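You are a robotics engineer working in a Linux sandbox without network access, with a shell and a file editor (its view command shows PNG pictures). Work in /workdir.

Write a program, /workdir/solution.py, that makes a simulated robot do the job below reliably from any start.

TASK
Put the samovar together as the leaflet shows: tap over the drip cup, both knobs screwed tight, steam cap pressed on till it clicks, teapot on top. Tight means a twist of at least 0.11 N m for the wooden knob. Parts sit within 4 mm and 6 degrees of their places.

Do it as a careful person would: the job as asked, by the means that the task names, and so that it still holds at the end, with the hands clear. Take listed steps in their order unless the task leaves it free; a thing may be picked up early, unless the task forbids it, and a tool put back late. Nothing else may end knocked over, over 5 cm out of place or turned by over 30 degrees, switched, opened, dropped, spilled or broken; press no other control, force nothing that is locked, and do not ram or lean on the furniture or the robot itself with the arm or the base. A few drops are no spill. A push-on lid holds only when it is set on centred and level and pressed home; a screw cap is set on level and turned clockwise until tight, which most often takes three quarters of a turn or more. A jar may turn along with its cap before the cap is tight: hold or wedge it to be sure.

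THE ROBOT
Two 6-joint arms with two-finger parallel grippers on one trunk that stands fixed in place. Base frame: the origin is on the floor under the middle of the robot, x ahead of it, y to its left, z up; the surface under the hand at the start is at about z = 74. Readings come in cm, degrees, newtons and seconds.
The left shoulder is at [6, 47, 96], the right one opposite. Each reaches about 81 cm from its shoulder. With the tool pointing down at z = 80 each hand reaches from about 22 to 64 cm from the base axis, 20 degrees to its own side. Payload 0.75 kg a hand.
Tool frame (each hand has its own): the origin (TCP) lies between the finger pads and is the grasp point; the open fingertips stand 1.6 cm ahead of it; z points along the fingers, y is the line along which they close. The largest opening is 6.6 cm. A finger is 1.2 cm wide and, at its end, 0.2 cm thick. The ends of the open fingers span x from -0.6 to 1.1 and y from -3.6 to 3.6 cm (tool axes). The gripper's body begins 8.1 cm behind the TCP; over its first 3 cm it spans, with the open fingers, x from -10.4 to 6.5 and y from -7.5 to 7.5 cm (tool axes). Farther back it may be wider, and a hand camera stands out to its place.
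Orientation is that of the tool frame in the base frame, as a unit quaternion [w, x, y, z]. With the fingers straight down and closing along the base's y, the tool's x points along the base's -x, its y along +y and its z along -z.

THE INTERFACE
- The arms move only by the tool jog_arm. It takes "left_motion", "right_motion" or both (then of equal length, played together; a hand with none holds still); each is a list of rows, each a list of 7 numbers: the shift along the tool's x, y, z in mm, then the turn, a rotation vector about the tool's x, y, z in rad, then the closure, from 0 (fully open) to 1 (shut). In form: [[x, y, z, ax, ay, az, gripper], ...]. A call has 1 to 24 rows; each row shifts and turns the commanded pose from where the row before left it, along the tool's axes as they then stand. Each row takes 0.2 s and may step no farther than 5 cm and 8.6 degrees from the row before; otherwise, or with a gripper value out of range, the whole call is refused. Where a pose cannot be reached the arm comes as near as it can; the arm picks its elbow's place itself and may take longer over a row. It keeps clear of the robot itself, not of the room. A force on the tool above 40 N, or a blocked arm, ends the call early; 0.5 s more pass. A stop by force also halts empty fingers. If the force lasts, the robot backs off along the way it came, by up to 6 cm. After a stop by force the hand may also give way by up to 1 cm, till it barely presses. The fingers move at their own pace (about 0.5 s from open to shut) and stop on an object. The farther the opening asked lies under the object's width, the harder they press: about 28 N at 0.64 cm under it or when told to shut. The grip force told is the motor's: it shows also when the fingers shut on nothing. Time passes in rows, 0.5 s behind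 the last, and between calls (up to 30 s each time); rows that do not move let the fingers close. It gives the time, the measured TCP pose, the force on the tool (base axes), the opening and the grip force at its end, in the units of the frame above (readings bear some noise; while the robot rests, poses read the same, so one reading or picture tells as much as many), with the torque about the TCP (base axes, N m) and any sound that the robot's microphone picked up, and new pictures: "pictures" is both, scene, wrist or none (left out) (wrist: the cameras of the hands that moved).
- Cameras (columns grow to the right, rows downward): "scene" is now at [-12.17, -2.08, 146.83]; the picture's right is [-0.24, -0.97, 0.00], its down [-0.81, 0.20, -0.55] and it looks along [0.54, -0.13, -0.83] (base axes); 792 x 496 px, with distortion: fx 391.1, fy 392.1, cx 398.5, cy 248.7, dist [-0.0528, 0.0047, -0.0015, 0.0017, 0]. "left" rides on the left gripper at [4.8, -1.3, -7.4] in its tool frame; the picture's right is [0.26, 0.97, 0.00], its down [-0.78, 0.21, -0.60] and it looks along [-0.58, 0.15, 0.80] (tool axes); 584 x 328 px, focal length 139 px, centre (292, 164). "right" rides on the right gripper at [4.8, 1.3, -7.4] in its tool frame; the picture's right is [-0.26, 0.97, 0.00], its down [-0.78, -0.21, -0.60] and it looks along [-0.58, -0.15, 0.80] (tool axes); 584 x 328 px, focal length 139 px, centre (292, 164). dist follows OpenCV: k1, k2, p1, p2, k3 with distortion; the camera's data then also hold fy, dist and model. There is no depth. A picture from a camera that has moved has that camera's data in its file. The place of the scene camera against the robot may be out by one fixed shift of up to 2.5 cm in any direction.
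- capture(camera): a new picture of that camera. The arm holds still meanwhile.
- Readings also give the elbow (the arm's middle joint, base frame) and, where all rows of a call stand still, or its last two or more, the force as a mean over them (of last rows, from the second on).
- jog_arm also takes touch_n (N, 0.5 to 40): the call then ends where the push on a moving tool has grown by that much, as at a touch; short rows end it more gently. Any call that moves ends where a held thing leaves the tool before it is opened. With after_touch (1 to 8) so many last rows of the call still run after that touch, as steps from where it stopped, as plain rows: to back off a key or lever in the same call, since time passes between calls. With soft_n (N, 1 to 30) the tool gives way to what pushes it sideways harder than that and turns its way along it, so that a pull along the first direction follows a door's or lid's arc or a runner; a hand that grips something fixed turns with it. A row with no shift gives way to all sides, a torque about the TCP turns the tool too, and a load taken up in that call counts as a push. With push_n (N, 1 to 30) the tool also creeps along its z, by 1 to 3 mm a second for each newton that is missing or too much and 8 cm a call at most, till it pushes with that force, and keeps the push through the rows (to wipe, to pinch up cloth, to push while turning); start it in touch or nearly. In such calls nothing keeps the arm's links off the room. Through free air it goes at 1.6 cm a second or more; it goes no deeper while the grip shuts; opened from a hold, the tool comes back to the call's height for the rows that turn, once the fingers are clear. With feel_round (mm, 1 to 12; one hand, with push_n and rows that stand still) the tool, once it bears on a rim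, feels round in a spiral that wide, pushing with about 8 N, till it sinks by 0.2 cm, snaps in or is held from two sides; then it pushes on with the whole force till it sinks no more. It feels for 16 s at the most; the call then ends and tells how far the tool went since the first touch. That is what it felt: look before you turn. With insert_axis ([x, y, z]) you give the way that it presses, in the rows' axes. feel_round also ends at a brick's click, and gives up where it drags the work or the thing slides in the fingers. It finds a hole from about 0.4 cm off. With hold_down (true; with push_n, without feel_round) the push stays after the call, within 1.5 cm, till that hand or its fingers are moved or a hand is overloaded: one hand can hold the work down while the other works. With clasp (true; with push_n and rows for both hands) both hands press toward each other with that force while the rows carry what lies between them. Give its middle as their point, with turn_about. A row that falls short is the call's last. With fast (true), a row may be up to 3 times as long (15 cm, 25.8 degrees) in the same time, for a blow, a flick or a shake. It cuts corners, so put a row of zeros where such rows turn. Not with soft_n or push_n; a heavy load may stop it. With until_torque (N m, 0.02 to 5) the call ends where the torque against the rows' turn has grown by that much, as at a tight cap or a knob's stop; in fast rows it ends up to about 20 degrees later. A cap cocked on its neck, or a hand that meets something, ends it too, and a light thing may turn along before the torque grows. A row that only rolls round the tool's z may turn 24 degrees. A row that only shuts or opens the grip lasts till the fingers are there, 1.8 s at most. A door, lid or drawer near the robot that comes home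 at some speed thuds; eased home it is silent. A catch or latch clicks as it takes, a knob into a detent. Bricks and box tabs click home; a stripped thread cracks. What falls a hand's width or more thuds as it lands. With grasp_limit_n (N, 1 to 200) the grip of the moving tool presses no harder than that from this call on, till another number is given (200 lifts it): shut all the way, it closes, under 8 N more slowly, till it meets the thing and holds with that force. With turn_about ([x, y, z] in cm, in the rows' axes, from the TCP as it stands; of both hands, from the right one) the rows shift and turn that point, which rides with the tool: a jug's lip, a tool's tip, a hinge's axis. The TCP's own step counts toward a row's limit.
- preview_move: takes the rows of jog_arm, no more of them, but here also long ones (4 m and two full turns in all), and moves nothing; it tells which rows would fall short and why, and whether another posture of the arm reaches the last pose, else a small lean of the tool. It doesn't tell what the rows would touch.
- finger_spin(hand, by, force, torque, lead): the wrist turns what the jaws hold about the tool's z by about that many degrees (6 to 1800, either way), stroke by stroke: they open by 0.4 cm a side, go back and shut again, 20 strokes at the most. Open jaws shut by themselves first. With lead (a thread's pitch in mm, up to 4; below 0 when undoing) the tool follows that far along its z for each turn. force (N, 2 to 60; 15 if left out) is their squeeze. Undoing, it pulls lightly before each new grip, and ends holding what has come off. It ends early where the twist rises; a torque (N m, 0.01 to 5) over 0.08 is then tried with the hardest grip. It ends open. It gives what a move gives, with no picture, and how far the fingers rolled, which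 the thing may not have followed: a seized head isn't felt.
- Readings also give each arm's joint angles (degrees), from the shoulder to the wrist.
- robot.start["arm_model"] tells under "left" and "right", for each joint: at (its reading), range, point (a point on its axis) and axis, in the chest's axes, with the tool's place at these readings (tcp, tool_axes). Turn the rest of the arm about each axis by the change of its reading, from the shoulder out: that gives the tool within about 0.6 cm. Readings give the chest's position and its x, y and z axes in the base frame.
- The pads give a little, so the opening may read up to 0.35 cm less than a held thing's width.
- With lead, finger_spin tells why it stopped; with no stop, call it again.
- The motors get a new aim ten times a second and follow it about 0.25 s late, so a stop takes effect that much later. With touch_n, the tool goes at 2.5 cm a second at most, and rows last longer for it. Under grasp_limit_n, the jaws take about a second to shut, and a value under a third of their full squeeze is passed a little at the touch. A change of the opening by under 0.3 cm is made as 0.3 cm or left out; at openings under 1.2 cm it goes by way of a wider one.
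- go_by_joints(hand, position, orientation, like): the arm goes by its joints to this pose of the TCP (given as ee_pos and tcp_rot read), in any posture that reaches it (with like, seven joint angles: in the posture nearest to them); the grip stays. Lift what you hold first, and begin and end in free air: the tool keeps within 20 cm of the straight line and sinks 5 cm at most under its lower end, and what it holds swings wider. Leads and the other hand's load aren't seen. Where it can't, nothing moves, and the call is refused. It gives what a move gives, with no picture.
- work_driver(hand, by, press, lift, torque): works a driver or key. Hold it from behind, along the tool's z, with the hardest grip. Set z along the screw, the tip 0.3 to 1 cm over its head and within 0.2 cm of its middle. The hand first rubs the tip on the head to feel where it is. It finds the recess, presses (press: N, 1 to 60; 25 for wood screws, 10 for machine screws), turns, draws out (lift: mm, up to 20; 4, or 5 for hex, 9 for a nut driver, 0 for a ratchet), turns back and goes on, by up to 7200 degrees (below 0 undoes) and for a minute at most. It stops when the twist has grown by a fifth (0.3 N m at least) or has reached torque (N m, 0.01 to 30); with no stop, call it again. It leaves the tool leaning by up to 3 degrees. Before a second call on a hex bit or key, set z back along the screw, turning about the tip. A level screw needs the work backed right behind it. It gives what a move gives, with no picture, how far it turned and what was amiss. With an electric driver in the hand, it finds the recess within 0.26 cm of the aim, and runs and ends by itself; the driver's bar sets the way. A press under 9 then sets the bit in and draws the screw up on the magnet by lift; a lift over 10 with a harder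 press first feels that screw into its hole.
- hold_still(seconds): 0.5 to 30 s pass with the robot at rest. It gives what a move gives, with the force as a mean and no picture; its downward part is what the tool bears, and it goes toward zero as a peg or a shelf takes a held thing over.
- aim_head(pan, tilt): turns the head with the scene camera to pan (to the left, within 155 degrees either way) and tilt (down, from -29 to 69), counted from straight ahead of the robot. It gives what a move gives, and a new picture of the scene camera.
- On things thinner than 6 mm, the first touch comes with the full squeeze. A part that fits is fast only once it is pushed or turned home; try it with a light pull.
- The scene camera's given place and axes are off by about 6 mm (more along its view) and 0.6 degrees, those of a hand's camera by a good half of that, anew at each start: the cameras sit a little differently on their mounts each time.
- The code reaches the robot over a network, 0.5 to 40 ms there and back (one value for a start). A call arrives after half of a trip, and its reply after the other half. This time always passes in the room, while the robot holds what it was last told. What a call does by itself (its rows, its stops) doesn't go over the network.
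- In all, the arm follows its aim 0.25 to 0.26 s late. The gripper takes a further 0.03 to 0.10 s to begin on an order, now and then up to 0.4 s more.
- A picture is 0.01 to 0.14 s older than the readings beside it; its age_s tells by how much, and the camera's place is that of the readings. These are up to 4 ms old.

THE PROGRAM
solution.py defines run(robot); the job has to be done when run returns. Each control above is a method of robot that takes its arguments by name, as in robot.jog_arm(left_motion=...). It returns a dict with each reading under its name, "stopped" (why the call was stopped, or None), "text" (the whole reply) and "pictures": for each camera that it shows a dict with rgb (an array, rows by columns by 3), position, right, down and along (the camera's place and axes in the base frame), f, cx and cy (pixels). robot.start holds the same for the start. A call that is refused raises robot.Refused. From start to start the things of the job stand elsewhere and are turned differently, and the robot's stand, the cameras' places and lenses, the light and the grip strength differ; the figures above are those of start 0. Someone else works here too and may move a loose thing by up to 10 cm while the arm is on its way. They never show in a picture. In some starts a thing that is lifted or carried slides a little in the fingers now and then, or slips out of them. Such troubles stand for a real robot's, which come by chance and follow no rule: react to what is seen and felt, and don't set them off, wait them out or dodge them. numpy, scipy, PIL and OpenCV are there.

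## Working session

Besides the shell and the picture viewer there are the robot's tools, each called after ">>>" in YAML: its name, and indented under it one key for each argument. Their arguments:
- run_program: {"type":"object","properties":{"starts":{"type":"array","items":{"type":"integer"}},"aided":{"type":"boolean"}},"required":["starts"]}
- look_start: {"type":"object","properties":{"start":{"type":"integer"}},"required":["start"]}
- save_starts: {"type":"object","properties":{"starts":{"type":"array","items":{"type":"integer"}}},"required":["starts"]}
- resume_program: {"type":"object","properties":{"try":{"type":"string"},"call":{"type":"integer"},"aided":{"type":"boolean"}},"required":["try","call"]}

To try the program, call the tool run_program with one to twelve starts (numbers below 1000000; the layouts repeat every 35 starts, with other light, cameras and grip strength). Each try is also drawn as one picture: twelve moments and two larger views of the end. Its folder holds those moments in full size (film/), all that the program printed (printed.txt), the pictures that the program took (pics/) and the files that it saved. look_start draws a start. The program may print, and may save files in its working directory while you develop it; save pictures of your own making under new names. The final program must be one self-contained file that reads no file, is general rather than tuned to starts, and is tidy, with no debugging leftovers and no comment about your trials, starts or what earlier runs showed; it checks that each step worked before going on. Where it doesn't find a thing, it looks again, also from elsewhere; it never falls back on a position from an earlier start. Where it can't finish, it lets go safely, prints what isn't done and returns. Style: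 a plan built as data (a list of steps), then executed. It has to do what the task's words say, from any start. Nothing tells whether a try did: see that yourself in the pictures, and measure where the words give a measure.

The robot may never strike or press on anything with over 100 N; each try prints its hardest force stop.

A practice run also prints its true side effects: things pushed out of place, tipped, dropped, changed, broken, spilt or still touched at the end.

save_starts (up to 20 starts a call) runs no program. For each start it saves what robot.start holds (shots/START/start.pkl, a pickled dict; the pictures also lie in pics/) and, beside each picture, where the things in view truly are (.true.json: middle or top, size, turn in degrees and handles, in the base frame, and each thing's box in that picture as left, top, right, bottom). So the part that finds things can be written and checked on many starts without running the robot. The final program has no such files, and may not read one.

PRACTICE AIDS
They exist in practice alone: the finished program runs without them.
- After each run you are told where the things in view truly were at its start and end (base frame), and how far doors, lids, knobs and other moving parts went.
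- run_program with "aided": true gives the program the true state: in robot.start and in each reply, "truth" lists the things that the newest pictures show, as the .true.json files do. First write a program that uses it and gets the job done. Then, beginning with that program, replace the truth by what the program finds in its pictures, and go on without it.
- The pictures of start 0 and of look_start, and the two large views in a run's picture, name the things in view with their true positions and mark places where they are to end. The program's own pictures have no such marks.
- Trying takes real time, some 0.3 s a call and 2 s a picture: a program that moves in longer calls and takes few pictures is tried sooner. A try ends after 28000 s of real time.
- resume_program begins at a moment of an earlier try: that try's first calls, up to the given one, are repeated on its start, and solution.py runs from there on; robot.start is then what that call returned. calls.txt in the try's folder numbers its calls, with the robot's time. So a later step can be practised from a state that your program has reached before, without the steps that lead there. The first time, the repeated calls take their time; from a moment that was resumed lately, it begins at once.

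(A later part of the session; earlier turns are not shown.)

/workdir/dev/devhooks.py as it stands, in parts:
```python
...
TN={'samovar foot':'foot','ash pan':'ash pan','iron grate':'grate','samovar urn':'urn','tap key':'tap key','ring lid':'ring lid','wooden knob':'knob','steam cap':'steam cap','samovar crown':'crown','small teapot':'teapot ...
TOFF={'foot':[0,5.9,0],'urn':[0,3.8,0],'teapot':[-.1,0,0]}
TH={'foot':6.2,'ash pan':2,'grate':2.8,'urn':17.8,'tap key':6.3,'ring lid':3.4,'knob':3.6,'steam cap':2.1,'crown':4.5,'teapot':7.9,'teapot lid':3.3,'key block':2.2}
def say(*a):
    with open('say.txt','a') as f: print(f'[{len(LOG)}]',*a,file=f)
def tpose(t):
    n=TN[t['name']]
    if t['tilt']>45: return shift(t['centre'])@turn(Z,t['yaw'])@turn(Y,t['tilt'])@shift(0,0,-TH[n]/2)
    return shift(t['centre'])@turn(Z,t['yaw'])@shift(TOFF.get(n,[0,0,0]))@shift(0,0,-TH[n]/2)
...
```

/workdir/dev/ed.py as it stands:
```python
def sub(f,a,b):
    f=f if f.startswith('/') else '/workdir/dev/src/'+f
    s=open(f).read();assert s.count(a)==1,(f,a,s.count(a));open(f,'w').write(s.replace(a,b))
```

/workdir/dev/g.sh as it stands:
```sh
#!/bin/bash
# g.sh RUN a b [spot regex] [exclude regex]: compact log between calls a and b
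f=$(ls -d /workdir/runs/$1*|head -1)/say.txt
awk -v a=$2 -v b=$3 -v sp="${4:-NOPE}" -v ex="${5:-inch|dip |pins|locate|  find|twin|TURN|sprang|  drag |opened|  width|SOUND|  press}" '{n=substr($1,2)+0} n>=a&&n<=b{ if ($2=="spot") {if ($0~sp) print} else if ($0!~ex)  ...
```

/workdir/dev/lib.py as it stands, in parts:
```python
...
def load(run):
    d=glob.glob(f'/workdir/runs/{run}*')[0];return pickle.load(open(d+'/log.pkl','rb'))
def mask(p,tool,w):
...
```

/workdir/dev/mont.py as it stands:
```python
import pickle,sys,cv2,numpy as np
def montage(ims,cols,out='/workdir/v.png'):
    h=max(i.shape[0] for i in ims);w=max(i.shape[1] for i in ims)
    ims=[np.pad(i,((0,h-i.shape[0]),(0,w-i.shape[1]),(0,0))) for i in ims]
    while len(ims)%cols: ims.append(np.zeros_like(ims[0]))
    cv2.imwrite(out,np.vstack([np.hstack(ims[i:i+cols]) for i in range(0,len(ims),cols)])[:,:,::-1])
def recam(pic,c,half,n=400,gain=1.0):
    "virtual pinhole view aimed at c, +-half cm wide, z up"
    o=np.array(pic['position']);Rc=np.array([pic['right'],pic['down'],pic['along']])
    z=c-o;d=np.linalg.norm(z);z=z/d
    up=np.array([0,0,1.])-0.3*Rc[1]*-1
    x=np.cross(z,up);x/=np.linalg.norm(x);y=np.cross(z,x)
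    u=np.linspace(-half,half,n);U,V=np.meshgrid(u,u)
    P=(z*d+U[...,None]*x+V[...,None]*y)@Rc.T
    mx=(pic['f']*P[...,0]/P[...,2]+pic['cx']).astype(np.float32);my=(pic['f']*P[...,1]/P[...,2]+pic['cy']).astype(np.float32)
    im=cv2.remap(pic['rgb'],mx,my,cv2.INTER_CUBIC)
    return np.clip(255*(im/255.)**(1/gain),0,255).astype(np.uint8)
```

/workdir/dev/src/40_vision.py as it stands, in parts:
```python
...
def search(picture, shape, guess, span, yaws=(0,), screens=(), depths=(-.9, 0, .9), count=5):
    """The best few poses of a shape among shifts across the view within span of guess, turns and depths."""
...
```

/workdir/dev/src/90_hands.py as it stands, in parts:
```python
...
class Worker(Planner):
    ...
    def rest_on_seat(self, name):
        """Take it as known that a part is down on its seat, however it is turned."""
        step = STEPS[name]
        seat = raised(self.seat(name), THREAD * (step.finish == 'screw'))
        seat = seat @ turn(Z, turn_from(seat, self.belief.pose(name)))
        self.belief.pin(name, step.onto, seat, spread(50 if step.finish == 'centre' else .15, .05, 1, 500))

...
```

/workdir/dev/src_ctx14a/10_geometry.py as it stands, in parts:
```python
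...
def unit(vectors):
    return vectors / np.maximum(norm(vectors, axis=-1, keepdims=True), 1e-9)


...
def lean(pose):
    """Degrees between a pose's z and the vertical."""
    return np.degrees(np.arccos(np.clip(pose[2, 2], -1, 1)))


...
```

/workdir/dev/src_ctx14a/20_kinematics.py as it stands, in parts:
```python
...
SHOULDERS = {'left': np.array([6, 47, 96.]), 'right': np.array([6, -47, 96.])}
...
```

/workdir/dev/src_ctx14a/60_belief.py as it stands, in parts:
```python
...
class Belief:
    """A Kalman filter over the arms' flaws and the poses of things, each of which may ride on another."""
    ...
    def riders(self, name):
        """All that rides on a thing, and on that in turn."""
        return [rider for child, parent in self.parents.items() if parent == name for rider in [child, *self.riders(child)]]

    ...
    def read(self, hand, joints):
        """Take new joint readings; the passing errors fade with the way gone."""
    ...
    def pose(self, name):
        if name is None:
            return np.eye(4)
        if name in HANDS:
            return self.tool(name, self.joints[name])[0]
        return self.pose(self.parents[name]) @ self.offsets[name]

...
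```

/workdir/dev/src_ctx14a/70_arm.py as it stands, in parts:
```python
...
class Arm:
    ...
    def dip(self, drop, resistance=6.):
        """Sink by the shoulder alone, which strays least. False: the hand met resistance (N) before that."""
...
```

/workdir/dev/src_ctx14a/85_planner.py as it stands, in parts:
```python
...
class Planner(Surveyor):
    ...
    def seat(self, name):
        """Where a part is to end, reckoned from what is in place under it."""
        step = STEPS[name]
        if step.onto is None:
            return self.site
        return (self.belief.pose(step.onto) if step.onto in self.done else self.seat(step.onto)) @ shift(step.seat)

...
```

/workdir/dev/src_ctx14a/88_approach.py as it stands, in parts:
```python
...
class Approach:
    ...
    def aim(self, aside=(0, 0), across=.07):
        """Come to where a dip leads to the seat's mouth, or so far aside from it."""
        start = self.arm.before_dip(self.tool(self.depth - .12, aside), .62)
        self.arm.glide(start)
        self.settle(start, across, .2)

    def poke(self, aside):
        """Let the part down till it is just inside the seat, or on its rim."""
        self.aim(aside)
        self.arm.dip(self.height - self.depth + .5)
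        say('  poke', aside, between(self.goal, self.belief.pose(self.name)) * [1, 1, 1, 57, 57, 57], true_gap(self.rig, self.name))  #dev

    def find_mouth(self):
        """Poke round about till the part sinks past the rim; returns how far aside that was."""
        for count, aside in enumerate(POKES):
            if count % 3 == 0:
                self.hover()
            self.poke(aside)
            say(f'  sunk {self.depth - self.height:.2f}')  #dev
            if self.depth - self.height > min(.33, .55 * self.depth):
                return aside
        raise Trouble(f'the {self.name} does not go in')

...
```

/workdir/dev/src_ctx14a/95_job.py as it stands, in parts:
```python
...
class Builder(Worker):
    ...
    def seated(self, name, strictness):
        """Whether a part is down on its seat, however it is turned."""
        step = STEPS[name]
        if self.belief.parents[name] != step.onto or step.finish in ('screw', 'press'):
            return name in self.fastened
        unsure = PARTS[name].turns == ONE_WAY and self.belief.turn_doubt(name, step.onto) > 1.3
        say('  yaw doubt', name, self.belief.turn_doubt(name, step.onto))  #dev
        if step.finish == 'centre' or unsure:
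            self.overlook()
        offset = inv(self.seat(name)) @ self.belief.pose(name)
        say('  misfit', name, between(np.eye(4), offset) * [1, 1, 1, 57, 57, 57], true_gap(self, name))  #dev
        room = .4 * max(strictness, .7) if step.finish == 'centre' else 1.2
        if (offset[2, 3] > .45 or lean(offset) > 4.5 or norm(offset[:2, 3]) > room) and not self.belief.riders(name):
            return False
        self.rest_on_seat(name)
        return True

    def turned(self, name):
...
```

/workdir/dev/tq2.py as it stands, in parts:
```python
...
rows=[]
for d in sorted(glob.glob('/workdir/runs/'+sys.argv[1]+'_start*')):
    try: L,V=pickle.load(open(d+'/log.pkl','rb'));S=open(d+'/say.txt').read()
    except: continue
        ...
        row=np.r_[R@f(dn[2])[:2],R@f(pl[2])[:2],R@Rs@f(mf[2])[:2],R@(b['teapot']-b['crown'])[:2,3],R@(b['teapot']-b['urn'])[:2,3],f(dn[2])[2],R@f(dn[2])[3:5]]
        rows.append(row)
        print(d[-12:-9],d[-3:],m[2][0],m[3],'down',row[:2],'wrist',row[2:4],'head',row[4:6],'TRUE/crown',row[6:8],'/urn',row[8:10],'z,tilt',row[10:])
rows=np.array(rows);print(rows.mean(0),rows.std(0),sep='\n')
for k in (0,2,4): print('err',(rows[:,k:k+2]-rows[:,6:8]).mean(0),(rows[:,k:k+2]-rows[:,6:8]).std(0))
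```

```bash
cd /workdir/dev; python3 - <<'E'
s=open('tq2.py').read()
s=s.replace("        rows.append(row)\n","        rows.append(np.r_[row,R@b['teapot'][:2,0]])\n        continue\n")
s+='''
for k in (0,2,4):
  for ref in (6,8):
    e=(rows[:,k:k+2]-rows[:,ref:ref+2]);A=np.vstack([np.c_[np.ones(len(e)),np.zeros(len(e)),rows[:,-2]],np.c_[np.zeros(len(e)),np.ones(len(e)),rows[:,-1]]])
    y=np.r_[e[:,0],e[:,1]];c=np.linalg.lstsq(A,y,rcond=None)[0];print(k,ref,c,(A@c-y).reshape(2,-1).std(1),np.sqrt(np.diag(inv(A.T@A)))*(A@c-y).std())
'''
open('tq4.py','w').write(s)
E
python3 tq4.py "03[4-9]"; ./g.sh 039_start203 770 830 "teapot |crown|ring lid" "inch|pins|locate|  find|twin|TURN|SOUND"
```

```text
[ 0.02  0.   -0.01 -0.    0.01  0.04  0.12  0.03  0.09  0.06  0.25 -0.03  0.31 -0.45 -0.26]
[0.07 0.04 0.14 0.09 0.14 0.1  0.17 0.11 0.18 0.15 0.09 0.21 0.35 0.73 0.43]
err [-0.1  -0.02] [0.13 0.1 ]
err [-0.13 -0.03] [0.09 0.07]
err [-0.12  0.01] [0.08 0.06]
0 6 [-0.07 -0.    0.08] [0.12 0.09] [0.02 0.02 0.02]
0 8 [-0.03 -0.03  0.08] [0.13 0.14] [0.02 0.02 0.03]
2 6 [-0.11 -0.01  0.06] [0.08 0.07] [0.01 0.01 0.01]
2 8 [-0.07 -0.04  0.06] [0.09 0.11] [0.02 0.02 0.02]
4 6 [-0.09  0.03  0.05] [0.07 0.06] [0.01 0.01 0.01]
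4 8 [-0.06 -0.    0.06] [0.09 0.1 ] [0.02 0.02 0.02]
[771] width 5.46
[774] turn teapot False -0.5
[774] spot teapot ok d15 sh0.75 n130/126 sur0.4 [-0.07 0.05 0.04] [0.2 0.8 -0.5] tf [0.69 -0.07 0.04] yaw 1 tilt 1
[774] spot teapot lid ok d21 sh0.67 n21/20 sur0.2 [-0.05 -0.06 0.02] [-0.1 0.1 0.] tf [0.6 0.05 -0.14] yaw 62 tilt 0
[774] in hand [0.04 -0.05 0.09 0.38 0.26 -0.22] T c [39.0, -35.7, 81.0] tilt 1 yaw 81.0 be [-0.65 0.09 -0.07]
[774] safe way True
[777] turn teapot False -0.3
[777] spot teapot ok d15 sh0.74 n130/127 sur0.1 [0.01 -0. 0.01] [-0. -0.2 -0.2] tf [0.37 0.26 0.12] yaw 1 tilt 1
[777] turn ring lid False -0.0
[777] spot ring lid ok d25 sh0.99 n23/23 sur0.0 [0.03 0.02 0.04] [0.1 -0.1 -0.] tf [0.39 0.2 0.01] yaw 0 tilt 0
[779] turn teapot False -0.4
[779] spot teapot ok d15 sh0.74 n130/128 sur0.1 [0.01 0. 0.] [-0. -0.1 -0.4] tf [0.46 0.34 0.13] yaw 0 tilt 0
[779] turn ring lid False 0.0
[779] spot ring lid ok d23 sh0.99 n30/30 sur0.0 [-0. 0.03 0.01] [0.1 -0. 0.] tf [0.42 0.2 0.05] yaw 0 tilt 0
[787] settled [-0.03 -0.06 1.72 0.67 -0.3 0.06] T c [35.6, 1.7, 104.1] tilt 1 yaw -121.0 be [-0.42 -0.3 -0.09]
[788] dip 0.2 -0.02 F -0.94
[789] dip 0.4 0.16 F -1.11
[790] dip 0.6 0.33 F -0.68
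[791] dip 0.8 0.91 F -3.37
[792] dip 1.0 0.95 F -2.14
[792] poke [0. 0.] [-0.09 -0.01 0.76 -0.1 0.3 0.02] T c [35.6, 1.8, 103.2] tilt 0 yaw -121.0 be [-0.48 -0.35 -0.15]
[792] sunk 0.54
[793] turn teapot True -0.4
[793] spot teapot ok d15 sh0.75 n131/128 sur0.1 [-0. -0.01 0.01] [-0. -0.1 -0.4] tf [0.48 0.36 0.14] yaw 0 tilt 0
[793] turn ring lid False -0.0
[793] spot ring lid ok d22 sh0.99 n36/37 sur0.1 [0. 0.04 -0.01] [0.1 -0. -0.] tf [0.42 0.19 0.06] yaw 0 tilt 0
[795] settled [-0.06 0.04 0.32 -0.01 -0.15 0.14] T c [35.6, 1.8, 102.7] tilt 0 yaw -121.0 be [-0.44 -0.3 -0.09]
[795] down [-0.06 0.04 0.32 -0.01 -0.15 0.14]
[797] opened [-0.02 -0.09 0.06 0.31 0.57 0.29]
[799] turn teapot True 0.1
[799] spot teapot ok d19 sh0.85 n148/147 sur0.7 [0.12 0.03 -0.27] [0.2 0.1 0.] tf [0.43 0.37 -0.04] yaw 1 tilt 0
[799] turn ring lid False 0.0
[799] spot ring lid ok d25 sh0.99 n28/28 sur0.1 [0. 0.01 0.06] [0.1 -0. 0.] tf [0.42 0.21 -0.01] yaw 0 tilt 0
[799] placed teapot [0.04 0.05 0.15 0.19 -0.02 0.14] T c [35.7, 1.9, 102.3] tilt 0 yaw -120.0 be [-0.45 -0.39 0.14]
[799] yaw doubt teapot 1.8666113376193658
[802] turn urn True -0.4
[802] turn teapot True 1.1
[802] spot teapot ok d67 sh0.78 n203/205 sur1.6 [-0.15 0.14 0.01] [0.1 0.1 0.6] tf [0.59 0.24 -0.16] yaw 0 tilt 0
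[802] turn ring lid True -0.4
[802] spot ring lid ok d72 sh0.56 n273/155 sur1.0 [0.07 -0.02 -0.02] [0.2 0.3 -0.5] tf [0.36 0.23 0.07] yaw 1 tilt 0
[802] spot teapot lid ok d86 sh0.67 n64/64 sur0.1 [0.02 -0. 0.02] [-0. 0. 0.] tf [0.53 -0.01 -0.14] yaw 62 tilt 0
[802] misfit teapot [-0.13 -0.05 0.05 -0.08 0.15 0.31] T c [35.7, 1.9, 102.3] tilt 0 yaw -120.0 be [-0.45 -0.3 0.04]
[802] STEP teapot lid t 1250.3
[802] LEG teapot lid right cost 1.5 True [26. -29. 74.] -> [35. 2. 106.] yaw 164 lean 0 tilt 30
[805] spot teapot lid ok d17 sh0.93 n31/31 sur0.6 [-0.03 0.01 0.13] [-0. 0. -0.] tf [0.57 -0.02 -0.26] yaw 62 tilt 0
[807] spot teapot lid ok d14 sh0.98 n29/29 sur0.9 [-0.04 0.03 0.15] [-0. 0. -0.] tf [0.59 -0.05 -0.27] yaw 62 tilt 0
[810] pick teapot lid right miss [0.02 -0.01 0.02 -0. 0. 0.] [43.44 29.41 115.81 -1.26 63.04 -2.65] T c [26.1, -29.2, 75.6] tilt 0 yaw 62.0 be [-0.55 0.01 0.13]
[812] width 1.32
[815] spot teapot lid ok d12 sh0.99 n23/23 sur0.2 [-0.01 0.01 0.11] [0.1 0.1 -0.] tf [0.55 0.03 -0.16] yaw 62 tilt 0
[815] in hand [0.01 0.01 -0.04 -0.09 0.13 -0.2] T c [26.1, -29.1, 78.5] tilt 0 yaw 62.0 be [-0.55 -0.03 0.08]
[815] safe way True
[819] spot teapot lid ok d12 sh0.59 n24/23 sur0.4 [0.02 -0.04 0.14] [-0.3 -0.1 0.] tf [0.34 0.21 -0.3] yaw 62 tilt 0
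[819] turn teapot True 0.7
[819] spot teapot ok d22 sh0.83 n49/48 sur0.5 [0.05 -0.08 0.03] [0.1 0.1 0.4] tf [0.39 0.37 -0.04] yaw 0 tilt 0
[819] turn ring lid False -0.0
[819] spot ring lid ok d29 sh0.97 n48/49 sur0.2 [-0.06 0.01 0.05] [0. 0. -0.] tf [0.47 0.21 0.] yaw 1 tilt 0
[821] spot teapot lid BAD d12 sh0.40 n22/23 sur4.6 [-0.18 -0.11 -0.2] [-0.1 0.4 0.] tf [0.66 0.31 0.02] yaw 63 tilt 0
[821] turn teapot True 0.6
[821] spot teapot ok d20 sh0.64 n56/57 sur0.4 [0.03 0.03 -0.1] [-0. 0.1 0.4] tf [0.41 0.27 0.09] yaw 0 tilt 0
[821] turn ring lid False -0.0
[821] spot ring lid ok d27 sh0.97 n44/45 sur0.2 [-0.05 0.04 0.04] [0.1 0.1 -0.] tf [0.47 0.18 0.02] yaw 1 tilt 0
[821] spot teapot lid BAD d12 sh0.51 n22/23 sur0.2 [-0.28 -0.15 0.09] [-0.2 0.4 0.] tf [0.74 0.38 -0.28] yaw 63 tilt 0
[822] settled [-0.01 -0.07 1.06 0.68 -0.34 -0.01] T c [35.7, 1.8, 108.2] tilt 1 yaw -133.0 be [-0.38 -0.16 0.16]
[823] dip 0.2 0.19 F 0.86
[824] dip 0.4 0.45 F -2.28
[825] dip 0.6 0.58 F -1.36
[826] dip 0.8 0.84 F -1.69
[827] dip 1.0 0.90 F -0.97
[828] dip 1.2 0.88 F 0.39
[829] dip 1.4 0.88 F 1.63
[830] dip 1.6 0.89 F 7.02
[830] poke [0. 0.] [0.24 0.36 0.17 0.03 -0.36 0.04] T c [35.9, 2.2, 107.3] tilt 1 yaw -133.0 be [-0.33 -0.13 0.17]
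[830] sunk 0.43
[830] down [0.24 0.36 0.17 0.03 -0.36 0.04]
```

```bash
cd /workdir/dev; sed -i "s/'teapot':\[-.1,0,0\]/'teapot':[-.045,0,0]/" devhooks.py; cat > tq5.py <<'E'
exec(open('lib.py').read())
import re
for d in sorted(glob.glob('/workdir/runs/'+sys.argv[1]+'_start*')):
    try: L,V=pickle.load(open(d+'/log.pkl','rb'));S=open(d+'/say.txt').read()
    except: continue
    for m in re.finditer(r'\[(\d+)\] LEG teapot lid (left|right)[^\n]*True[^\n]*tilt (\d+)(.*?)(?=LEG |\Z)',S,re.S):
        h=m[2];out=[]
        for blk in m[4].split('settled')[1:]:
            ds=re.findall(r'\[(\d+)\] +dip (\S+) (\S+) F (\S+)',blk.split('poke')[0]);s=re.search(r'sunk (\S+)',blk)
            if not ds or not s: continue
            p0=np.array(L[int(ds[0][0])-2][2][h+'_ee_pos']);o=unit(p0[:2]-SHOULDERS[h][:2])
            out.append(' '.join(f"{float(z):.2f}/{(np.array(L[int(i)-1][2][h+'_ee_pos'])-p0)[:2]@o:.2f}/{float(F)-np.median([float(x[3]) for x in ds[:4]]):.0f}" for i,a,z,F in ds[2:])+' s'+s[1])
        print(d[-3:],h[0],m[3],' || '.join(out).replace('0.','.'))
E
python3 tq5.py "03[4-9]"
```

```text
161 r 30 .35/.22/1 .81/.21/-0 .84/.21/-1 .86/.30/1 .87/.32/2 .87/.31/3 .87/.31/4 .89/.39/5 .88/.43/7 s.44
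162 r 40 .72/.06/-0 .80/.14/1 .81/.15/2 .82/.20/3 .83/.29/4 .83/.29/6 .82/.35/7 .82/.35/9 s.45
164 r 30 .78/.08/-2 .76/.13/1 .78/.22/1 .96/.28/1 s.58
165 r 30 .68/.13/0 .75/.13/1 1.03/.25/2 1.14/.28/1 s.60
166 r 30 .90/.11/-1 .87/.15/1 .89/.24/2 .88/.24/2 .95/.26/4 .95/.27/5 .95/.39/10 s.49
167 r 30 .74/.29/1 1.10/.39/0 s.52
168 r 30 .82/.21/-0 .82/.22/1 .85/.29/3 .84/.32/3 .84/.34/4 .82/.37/6 .83/.48/8 s.44
170 r 40 .04/.11/2 .72/.18/-2 .92/.25/-1 .96/.26/0 s.53
172 r 40 .88/.13/-1 .89/.13/-0 .90/.17/1 .90/.17/3 .90/.29/3 .90/.30/5 .90/.30/6 .91/.40/7 s.40
174 r 30 .69/.17/-2 .65/.22/0 .99/.38/0 s.50
175 r 30 1.30/.02/-2 s.63
178 r 30 .51/.13/0 .62/.19/2 1.22/.19/-1 s.72
179 r 30 .58/.18/-1 .76/.21/1 .77/.20/0 .78/.25/3 .81/.26/4 .83/.29/5 .82/.35/7 s.46
180 l 31 .67/.13/-0 .67/.13/1 .90/.21/0 .90/.21/2 .90/.23/4 .89/.32/6 .89/.32/6 .91/.41/8 s.50
187 r 40 .49/.13/-1 .48/.14/1 .72/.16/-1 .82/.19/1 .84/.24/2 .85/.27/3 .86/.28/4 .86/.31/6 s.51
177 r 30 .55/.05/-0 .68/.11/0 .68/.24/2 1.09/.29/0 s.52
192 r 30 .41/.11/-0 .41/.11/0 .57/.15/1 .77/.27/1 .77/.28/3 .78/.36/4 .78/.35/6 .80/.36/8 s.46
171 l 10 .37/.08/2 .74/.19/-0 .85/.24/1 .92/.32/4 .92/.33/6 .93/.34/7 s.45
176 r 39 .83/.14/-0 .76/.24/1 1.00/.23/1 1.01/.24/2 1.01/.28/3 1.03/.42/4 1.03/.42/5 1.04/.47/6 1.04/.49/7 s.50
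182 r 30 .89/.02/-1 .96/.04/0 .99/.15/2 s.50
183 r 48 .63/.27/-0 .69/.29/2 1.06/.36/0 1.05/.42/1 1.10/.56/7 s.53
184 l 30 .36/.03/1 .93/.07/-1 s.57
185 r 29 .16/.06/0 .48/.13/-0 .53/.13/1 1.06/.22/-2 s.56
186 r 30 .85/.24/-2 .84/.25/-0 .87/.26/1 s.52
194 r 40 .39/.03/1 .77/.13/-1 .93/.11/-0 s.52
196 r 40 .56/.02/0 .77/.06/-0 .81/.12/2 1.02/.10/0 1.02/.11/1 1.03/.15/3 1.05/.23/4 s.52
197 r 40 
198 r 30 .47/.19/2 .89/.24/-1 .86/.29/1 .90/.30/3 .91/.31/4 .93/.44/5 .92/.45/8 s.48
199 r 30 .46/.12/-1 .44/.16/0 .75/.24/-0 .74/.26/1 1.17/.34/1 s.59
200 r 40 .41/-.02/0 .56/.08/1 .79/.12/-1 1.01/.15/-0 1.06/.23/3 s.52
201 r 40 .35/.18/1 .63/.22/0 .89/.29/-0 s.55
202 r 30 .59/.11/-0 .75/.12/-0 .88/.16/1 .89/.22/2 .88/.31/3 .89/.40/4 .89/.41/5 .89/.45/6 .91/.51/9 s.45
203 r 30 .58/.15/0 .84/.23/-0 .90/.25/1 .88/.37/2 .88/.40/3 .89/.53/9 s.43
204 r 30 .66/.12/-2 .89/.16/-1 .87/.20/0 .97/.23/1 .97/.26/2 .98/.27/4 .98/.29/5 .98/.29/7 .98/.46/8 s.50
205 r 40  s.53
206 l 10 .85/.27/-2 .85/.27/0 .88/.33/3 .88/.42/4 .88/.41/6 .89/.46/8 s.45
208 r 54 .64/.09/-0 .60/.12/0 .87/.19/-0 .88/.20/1 .89/.34/1 .90/.35/3 .91/.37/5 .91/.38/4 .92/.39/5 .92/.43/6 .92/.47/6 s.48
209 r 30 .81/.20/-1 .83/.24/1 1.02/.27/-0 s.56
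210 r 30 .81/.27/1 1.12/.33/0 s.56
```

```bash
cd /workdir/dev; cat > tq6.py <<'E'
exec(open('lib.py').read())
import re
rows=[]
for d in sorted(glob.glob('/workdir/runs/'+sys.argv[1]+'_start*')):
    try: L,V=pickle.load(open(d+'/log.pkl','rb'));S=open(d+'/say.txt').read()
    except: continue
    m=re.search(r'\[(\d+)\] STEP teapot lid',S)
    if not m: continue
    T={}
    for l in L[max(0,int(m[1])-60):int(m[1])]:
        if l:
            for t in l[2].get('truth',[]): T[t['name']]=t
    b={TN[n]:tpose(t) for n,t in T.items() if n in TN}
    st=pickle.load(open(d+f'/ck{m[1]}.pkl','rb'))[0];B=Belief.__new__(Belief);B.__dict__.update(st['belief'])
    out=unit(b['crown'][:2,3]-SHOULDERS['right'][:2]);R=np.array([out,[-out[1],out[0]]])
    rows.append(np.concatenate([R@((B.pose(a)-B.pose(k))-(b[a]-b[k]))[:2,3] for a,k in (('teapot','crown'),('teapot','ring lid'),('teapot','urn'),('teapot','foot'),('crown','ring lid'),('ring lid','urn'),('urn','foot'))]+[R@(b[a]-b[k])[:2,3] for a,k in (('crown','ring lid'),('crown','urn'),('crown','foot'))]))
rows=np.array(rows);print(len(rows),rows.mean(0).reshape(-1,2).T,rows.std(0).reshape(-1,2).T,sep='\n')
E
python3 tq6.py "03[4-9]"
```

```text
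39
[[-0.06 -0.06 -0.05 -0.09 -0.    0.01 -0.03 -0.01 -0.03 -0.03]
 [ 0.02  0.02  0.    0.01 -0.   -0.02  0.01  0.    0.03  0.02]]
[[0.07 0.05 0.07 0.07 0.06 0.07 0.06 0.11 0.07 0.1 ]
 [0.06 0.07 0.09 0.06 0.05 0.07 0.07 0.11 0.09 0.09]]
```

```bash
cd /workdir/dev; cat > e_.py <<'E'
from ed import sub
sub('88_approach.py','''    def poke(self, aside):
        """Let the part down till it is just inside the seat, or on its rim."""
        self.aim(aside)
        self.arm.dip(self.height - self.depth + .5)
''','''    def poke(self, aside, deep=.5):
        """Let the part down till it is so deep inside the seat, or on its rim."""
        self.aim(aside)
        self.arm.dip(self.height - self.depth + deep)
''')
sub('88_approach.py','''        """Poke round about till the part sinks past the rim; returns how far aside that was."""
        for count''','''        """Poke round about, short of the seat's bottom, till the part sinks past the rim; returns how far aside that was."""
        deep = min(.5, self.depth - .24)
        for count''')
sub('88_approach.py','''            self.poke(aside)
            say(f'  sunk {self.depth - self.height:.2f}')  #dev
            if self.depth - self.height > min(.33, .55 * self.depth):''','''            self.poke(aside, deep)
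            say(f'  sunk {self.depth - self.height:.2f}')  #dev
            if self.depth - self.height > .66 * deep:''')
sub('95_job.py','''        room = .4 * max(strictness, .7) if step.finish == 'centre' else 1.2
        if (offset[2, 3] > .45 or lean(offset) > 4.5 or norm(offset[:2, 3]) > room) and not self.belief.riders(name):
            return False
        self.rest_on_seat(name)
        return True
''','''        if (offset[2, 3] > .45 or lean(offset) > 4.5 or norm(offset[:2, 3]) > 1.2) and not self.belief.riders(name):
            return False
        self.rest_on_seat(name)
        aside = norm((self.belief.pose(name) - self.seat(name))[:2, 3])
        say('  aside', aside)  #dev
        return step.finish != 'centre' or aside < .4 * max(strictness, .6) or bool(self.belief.riders(name))
''')
E
python3 e_.py; echo > last.py; ./build.sh main.py last.py
```

```text
(no output)
```

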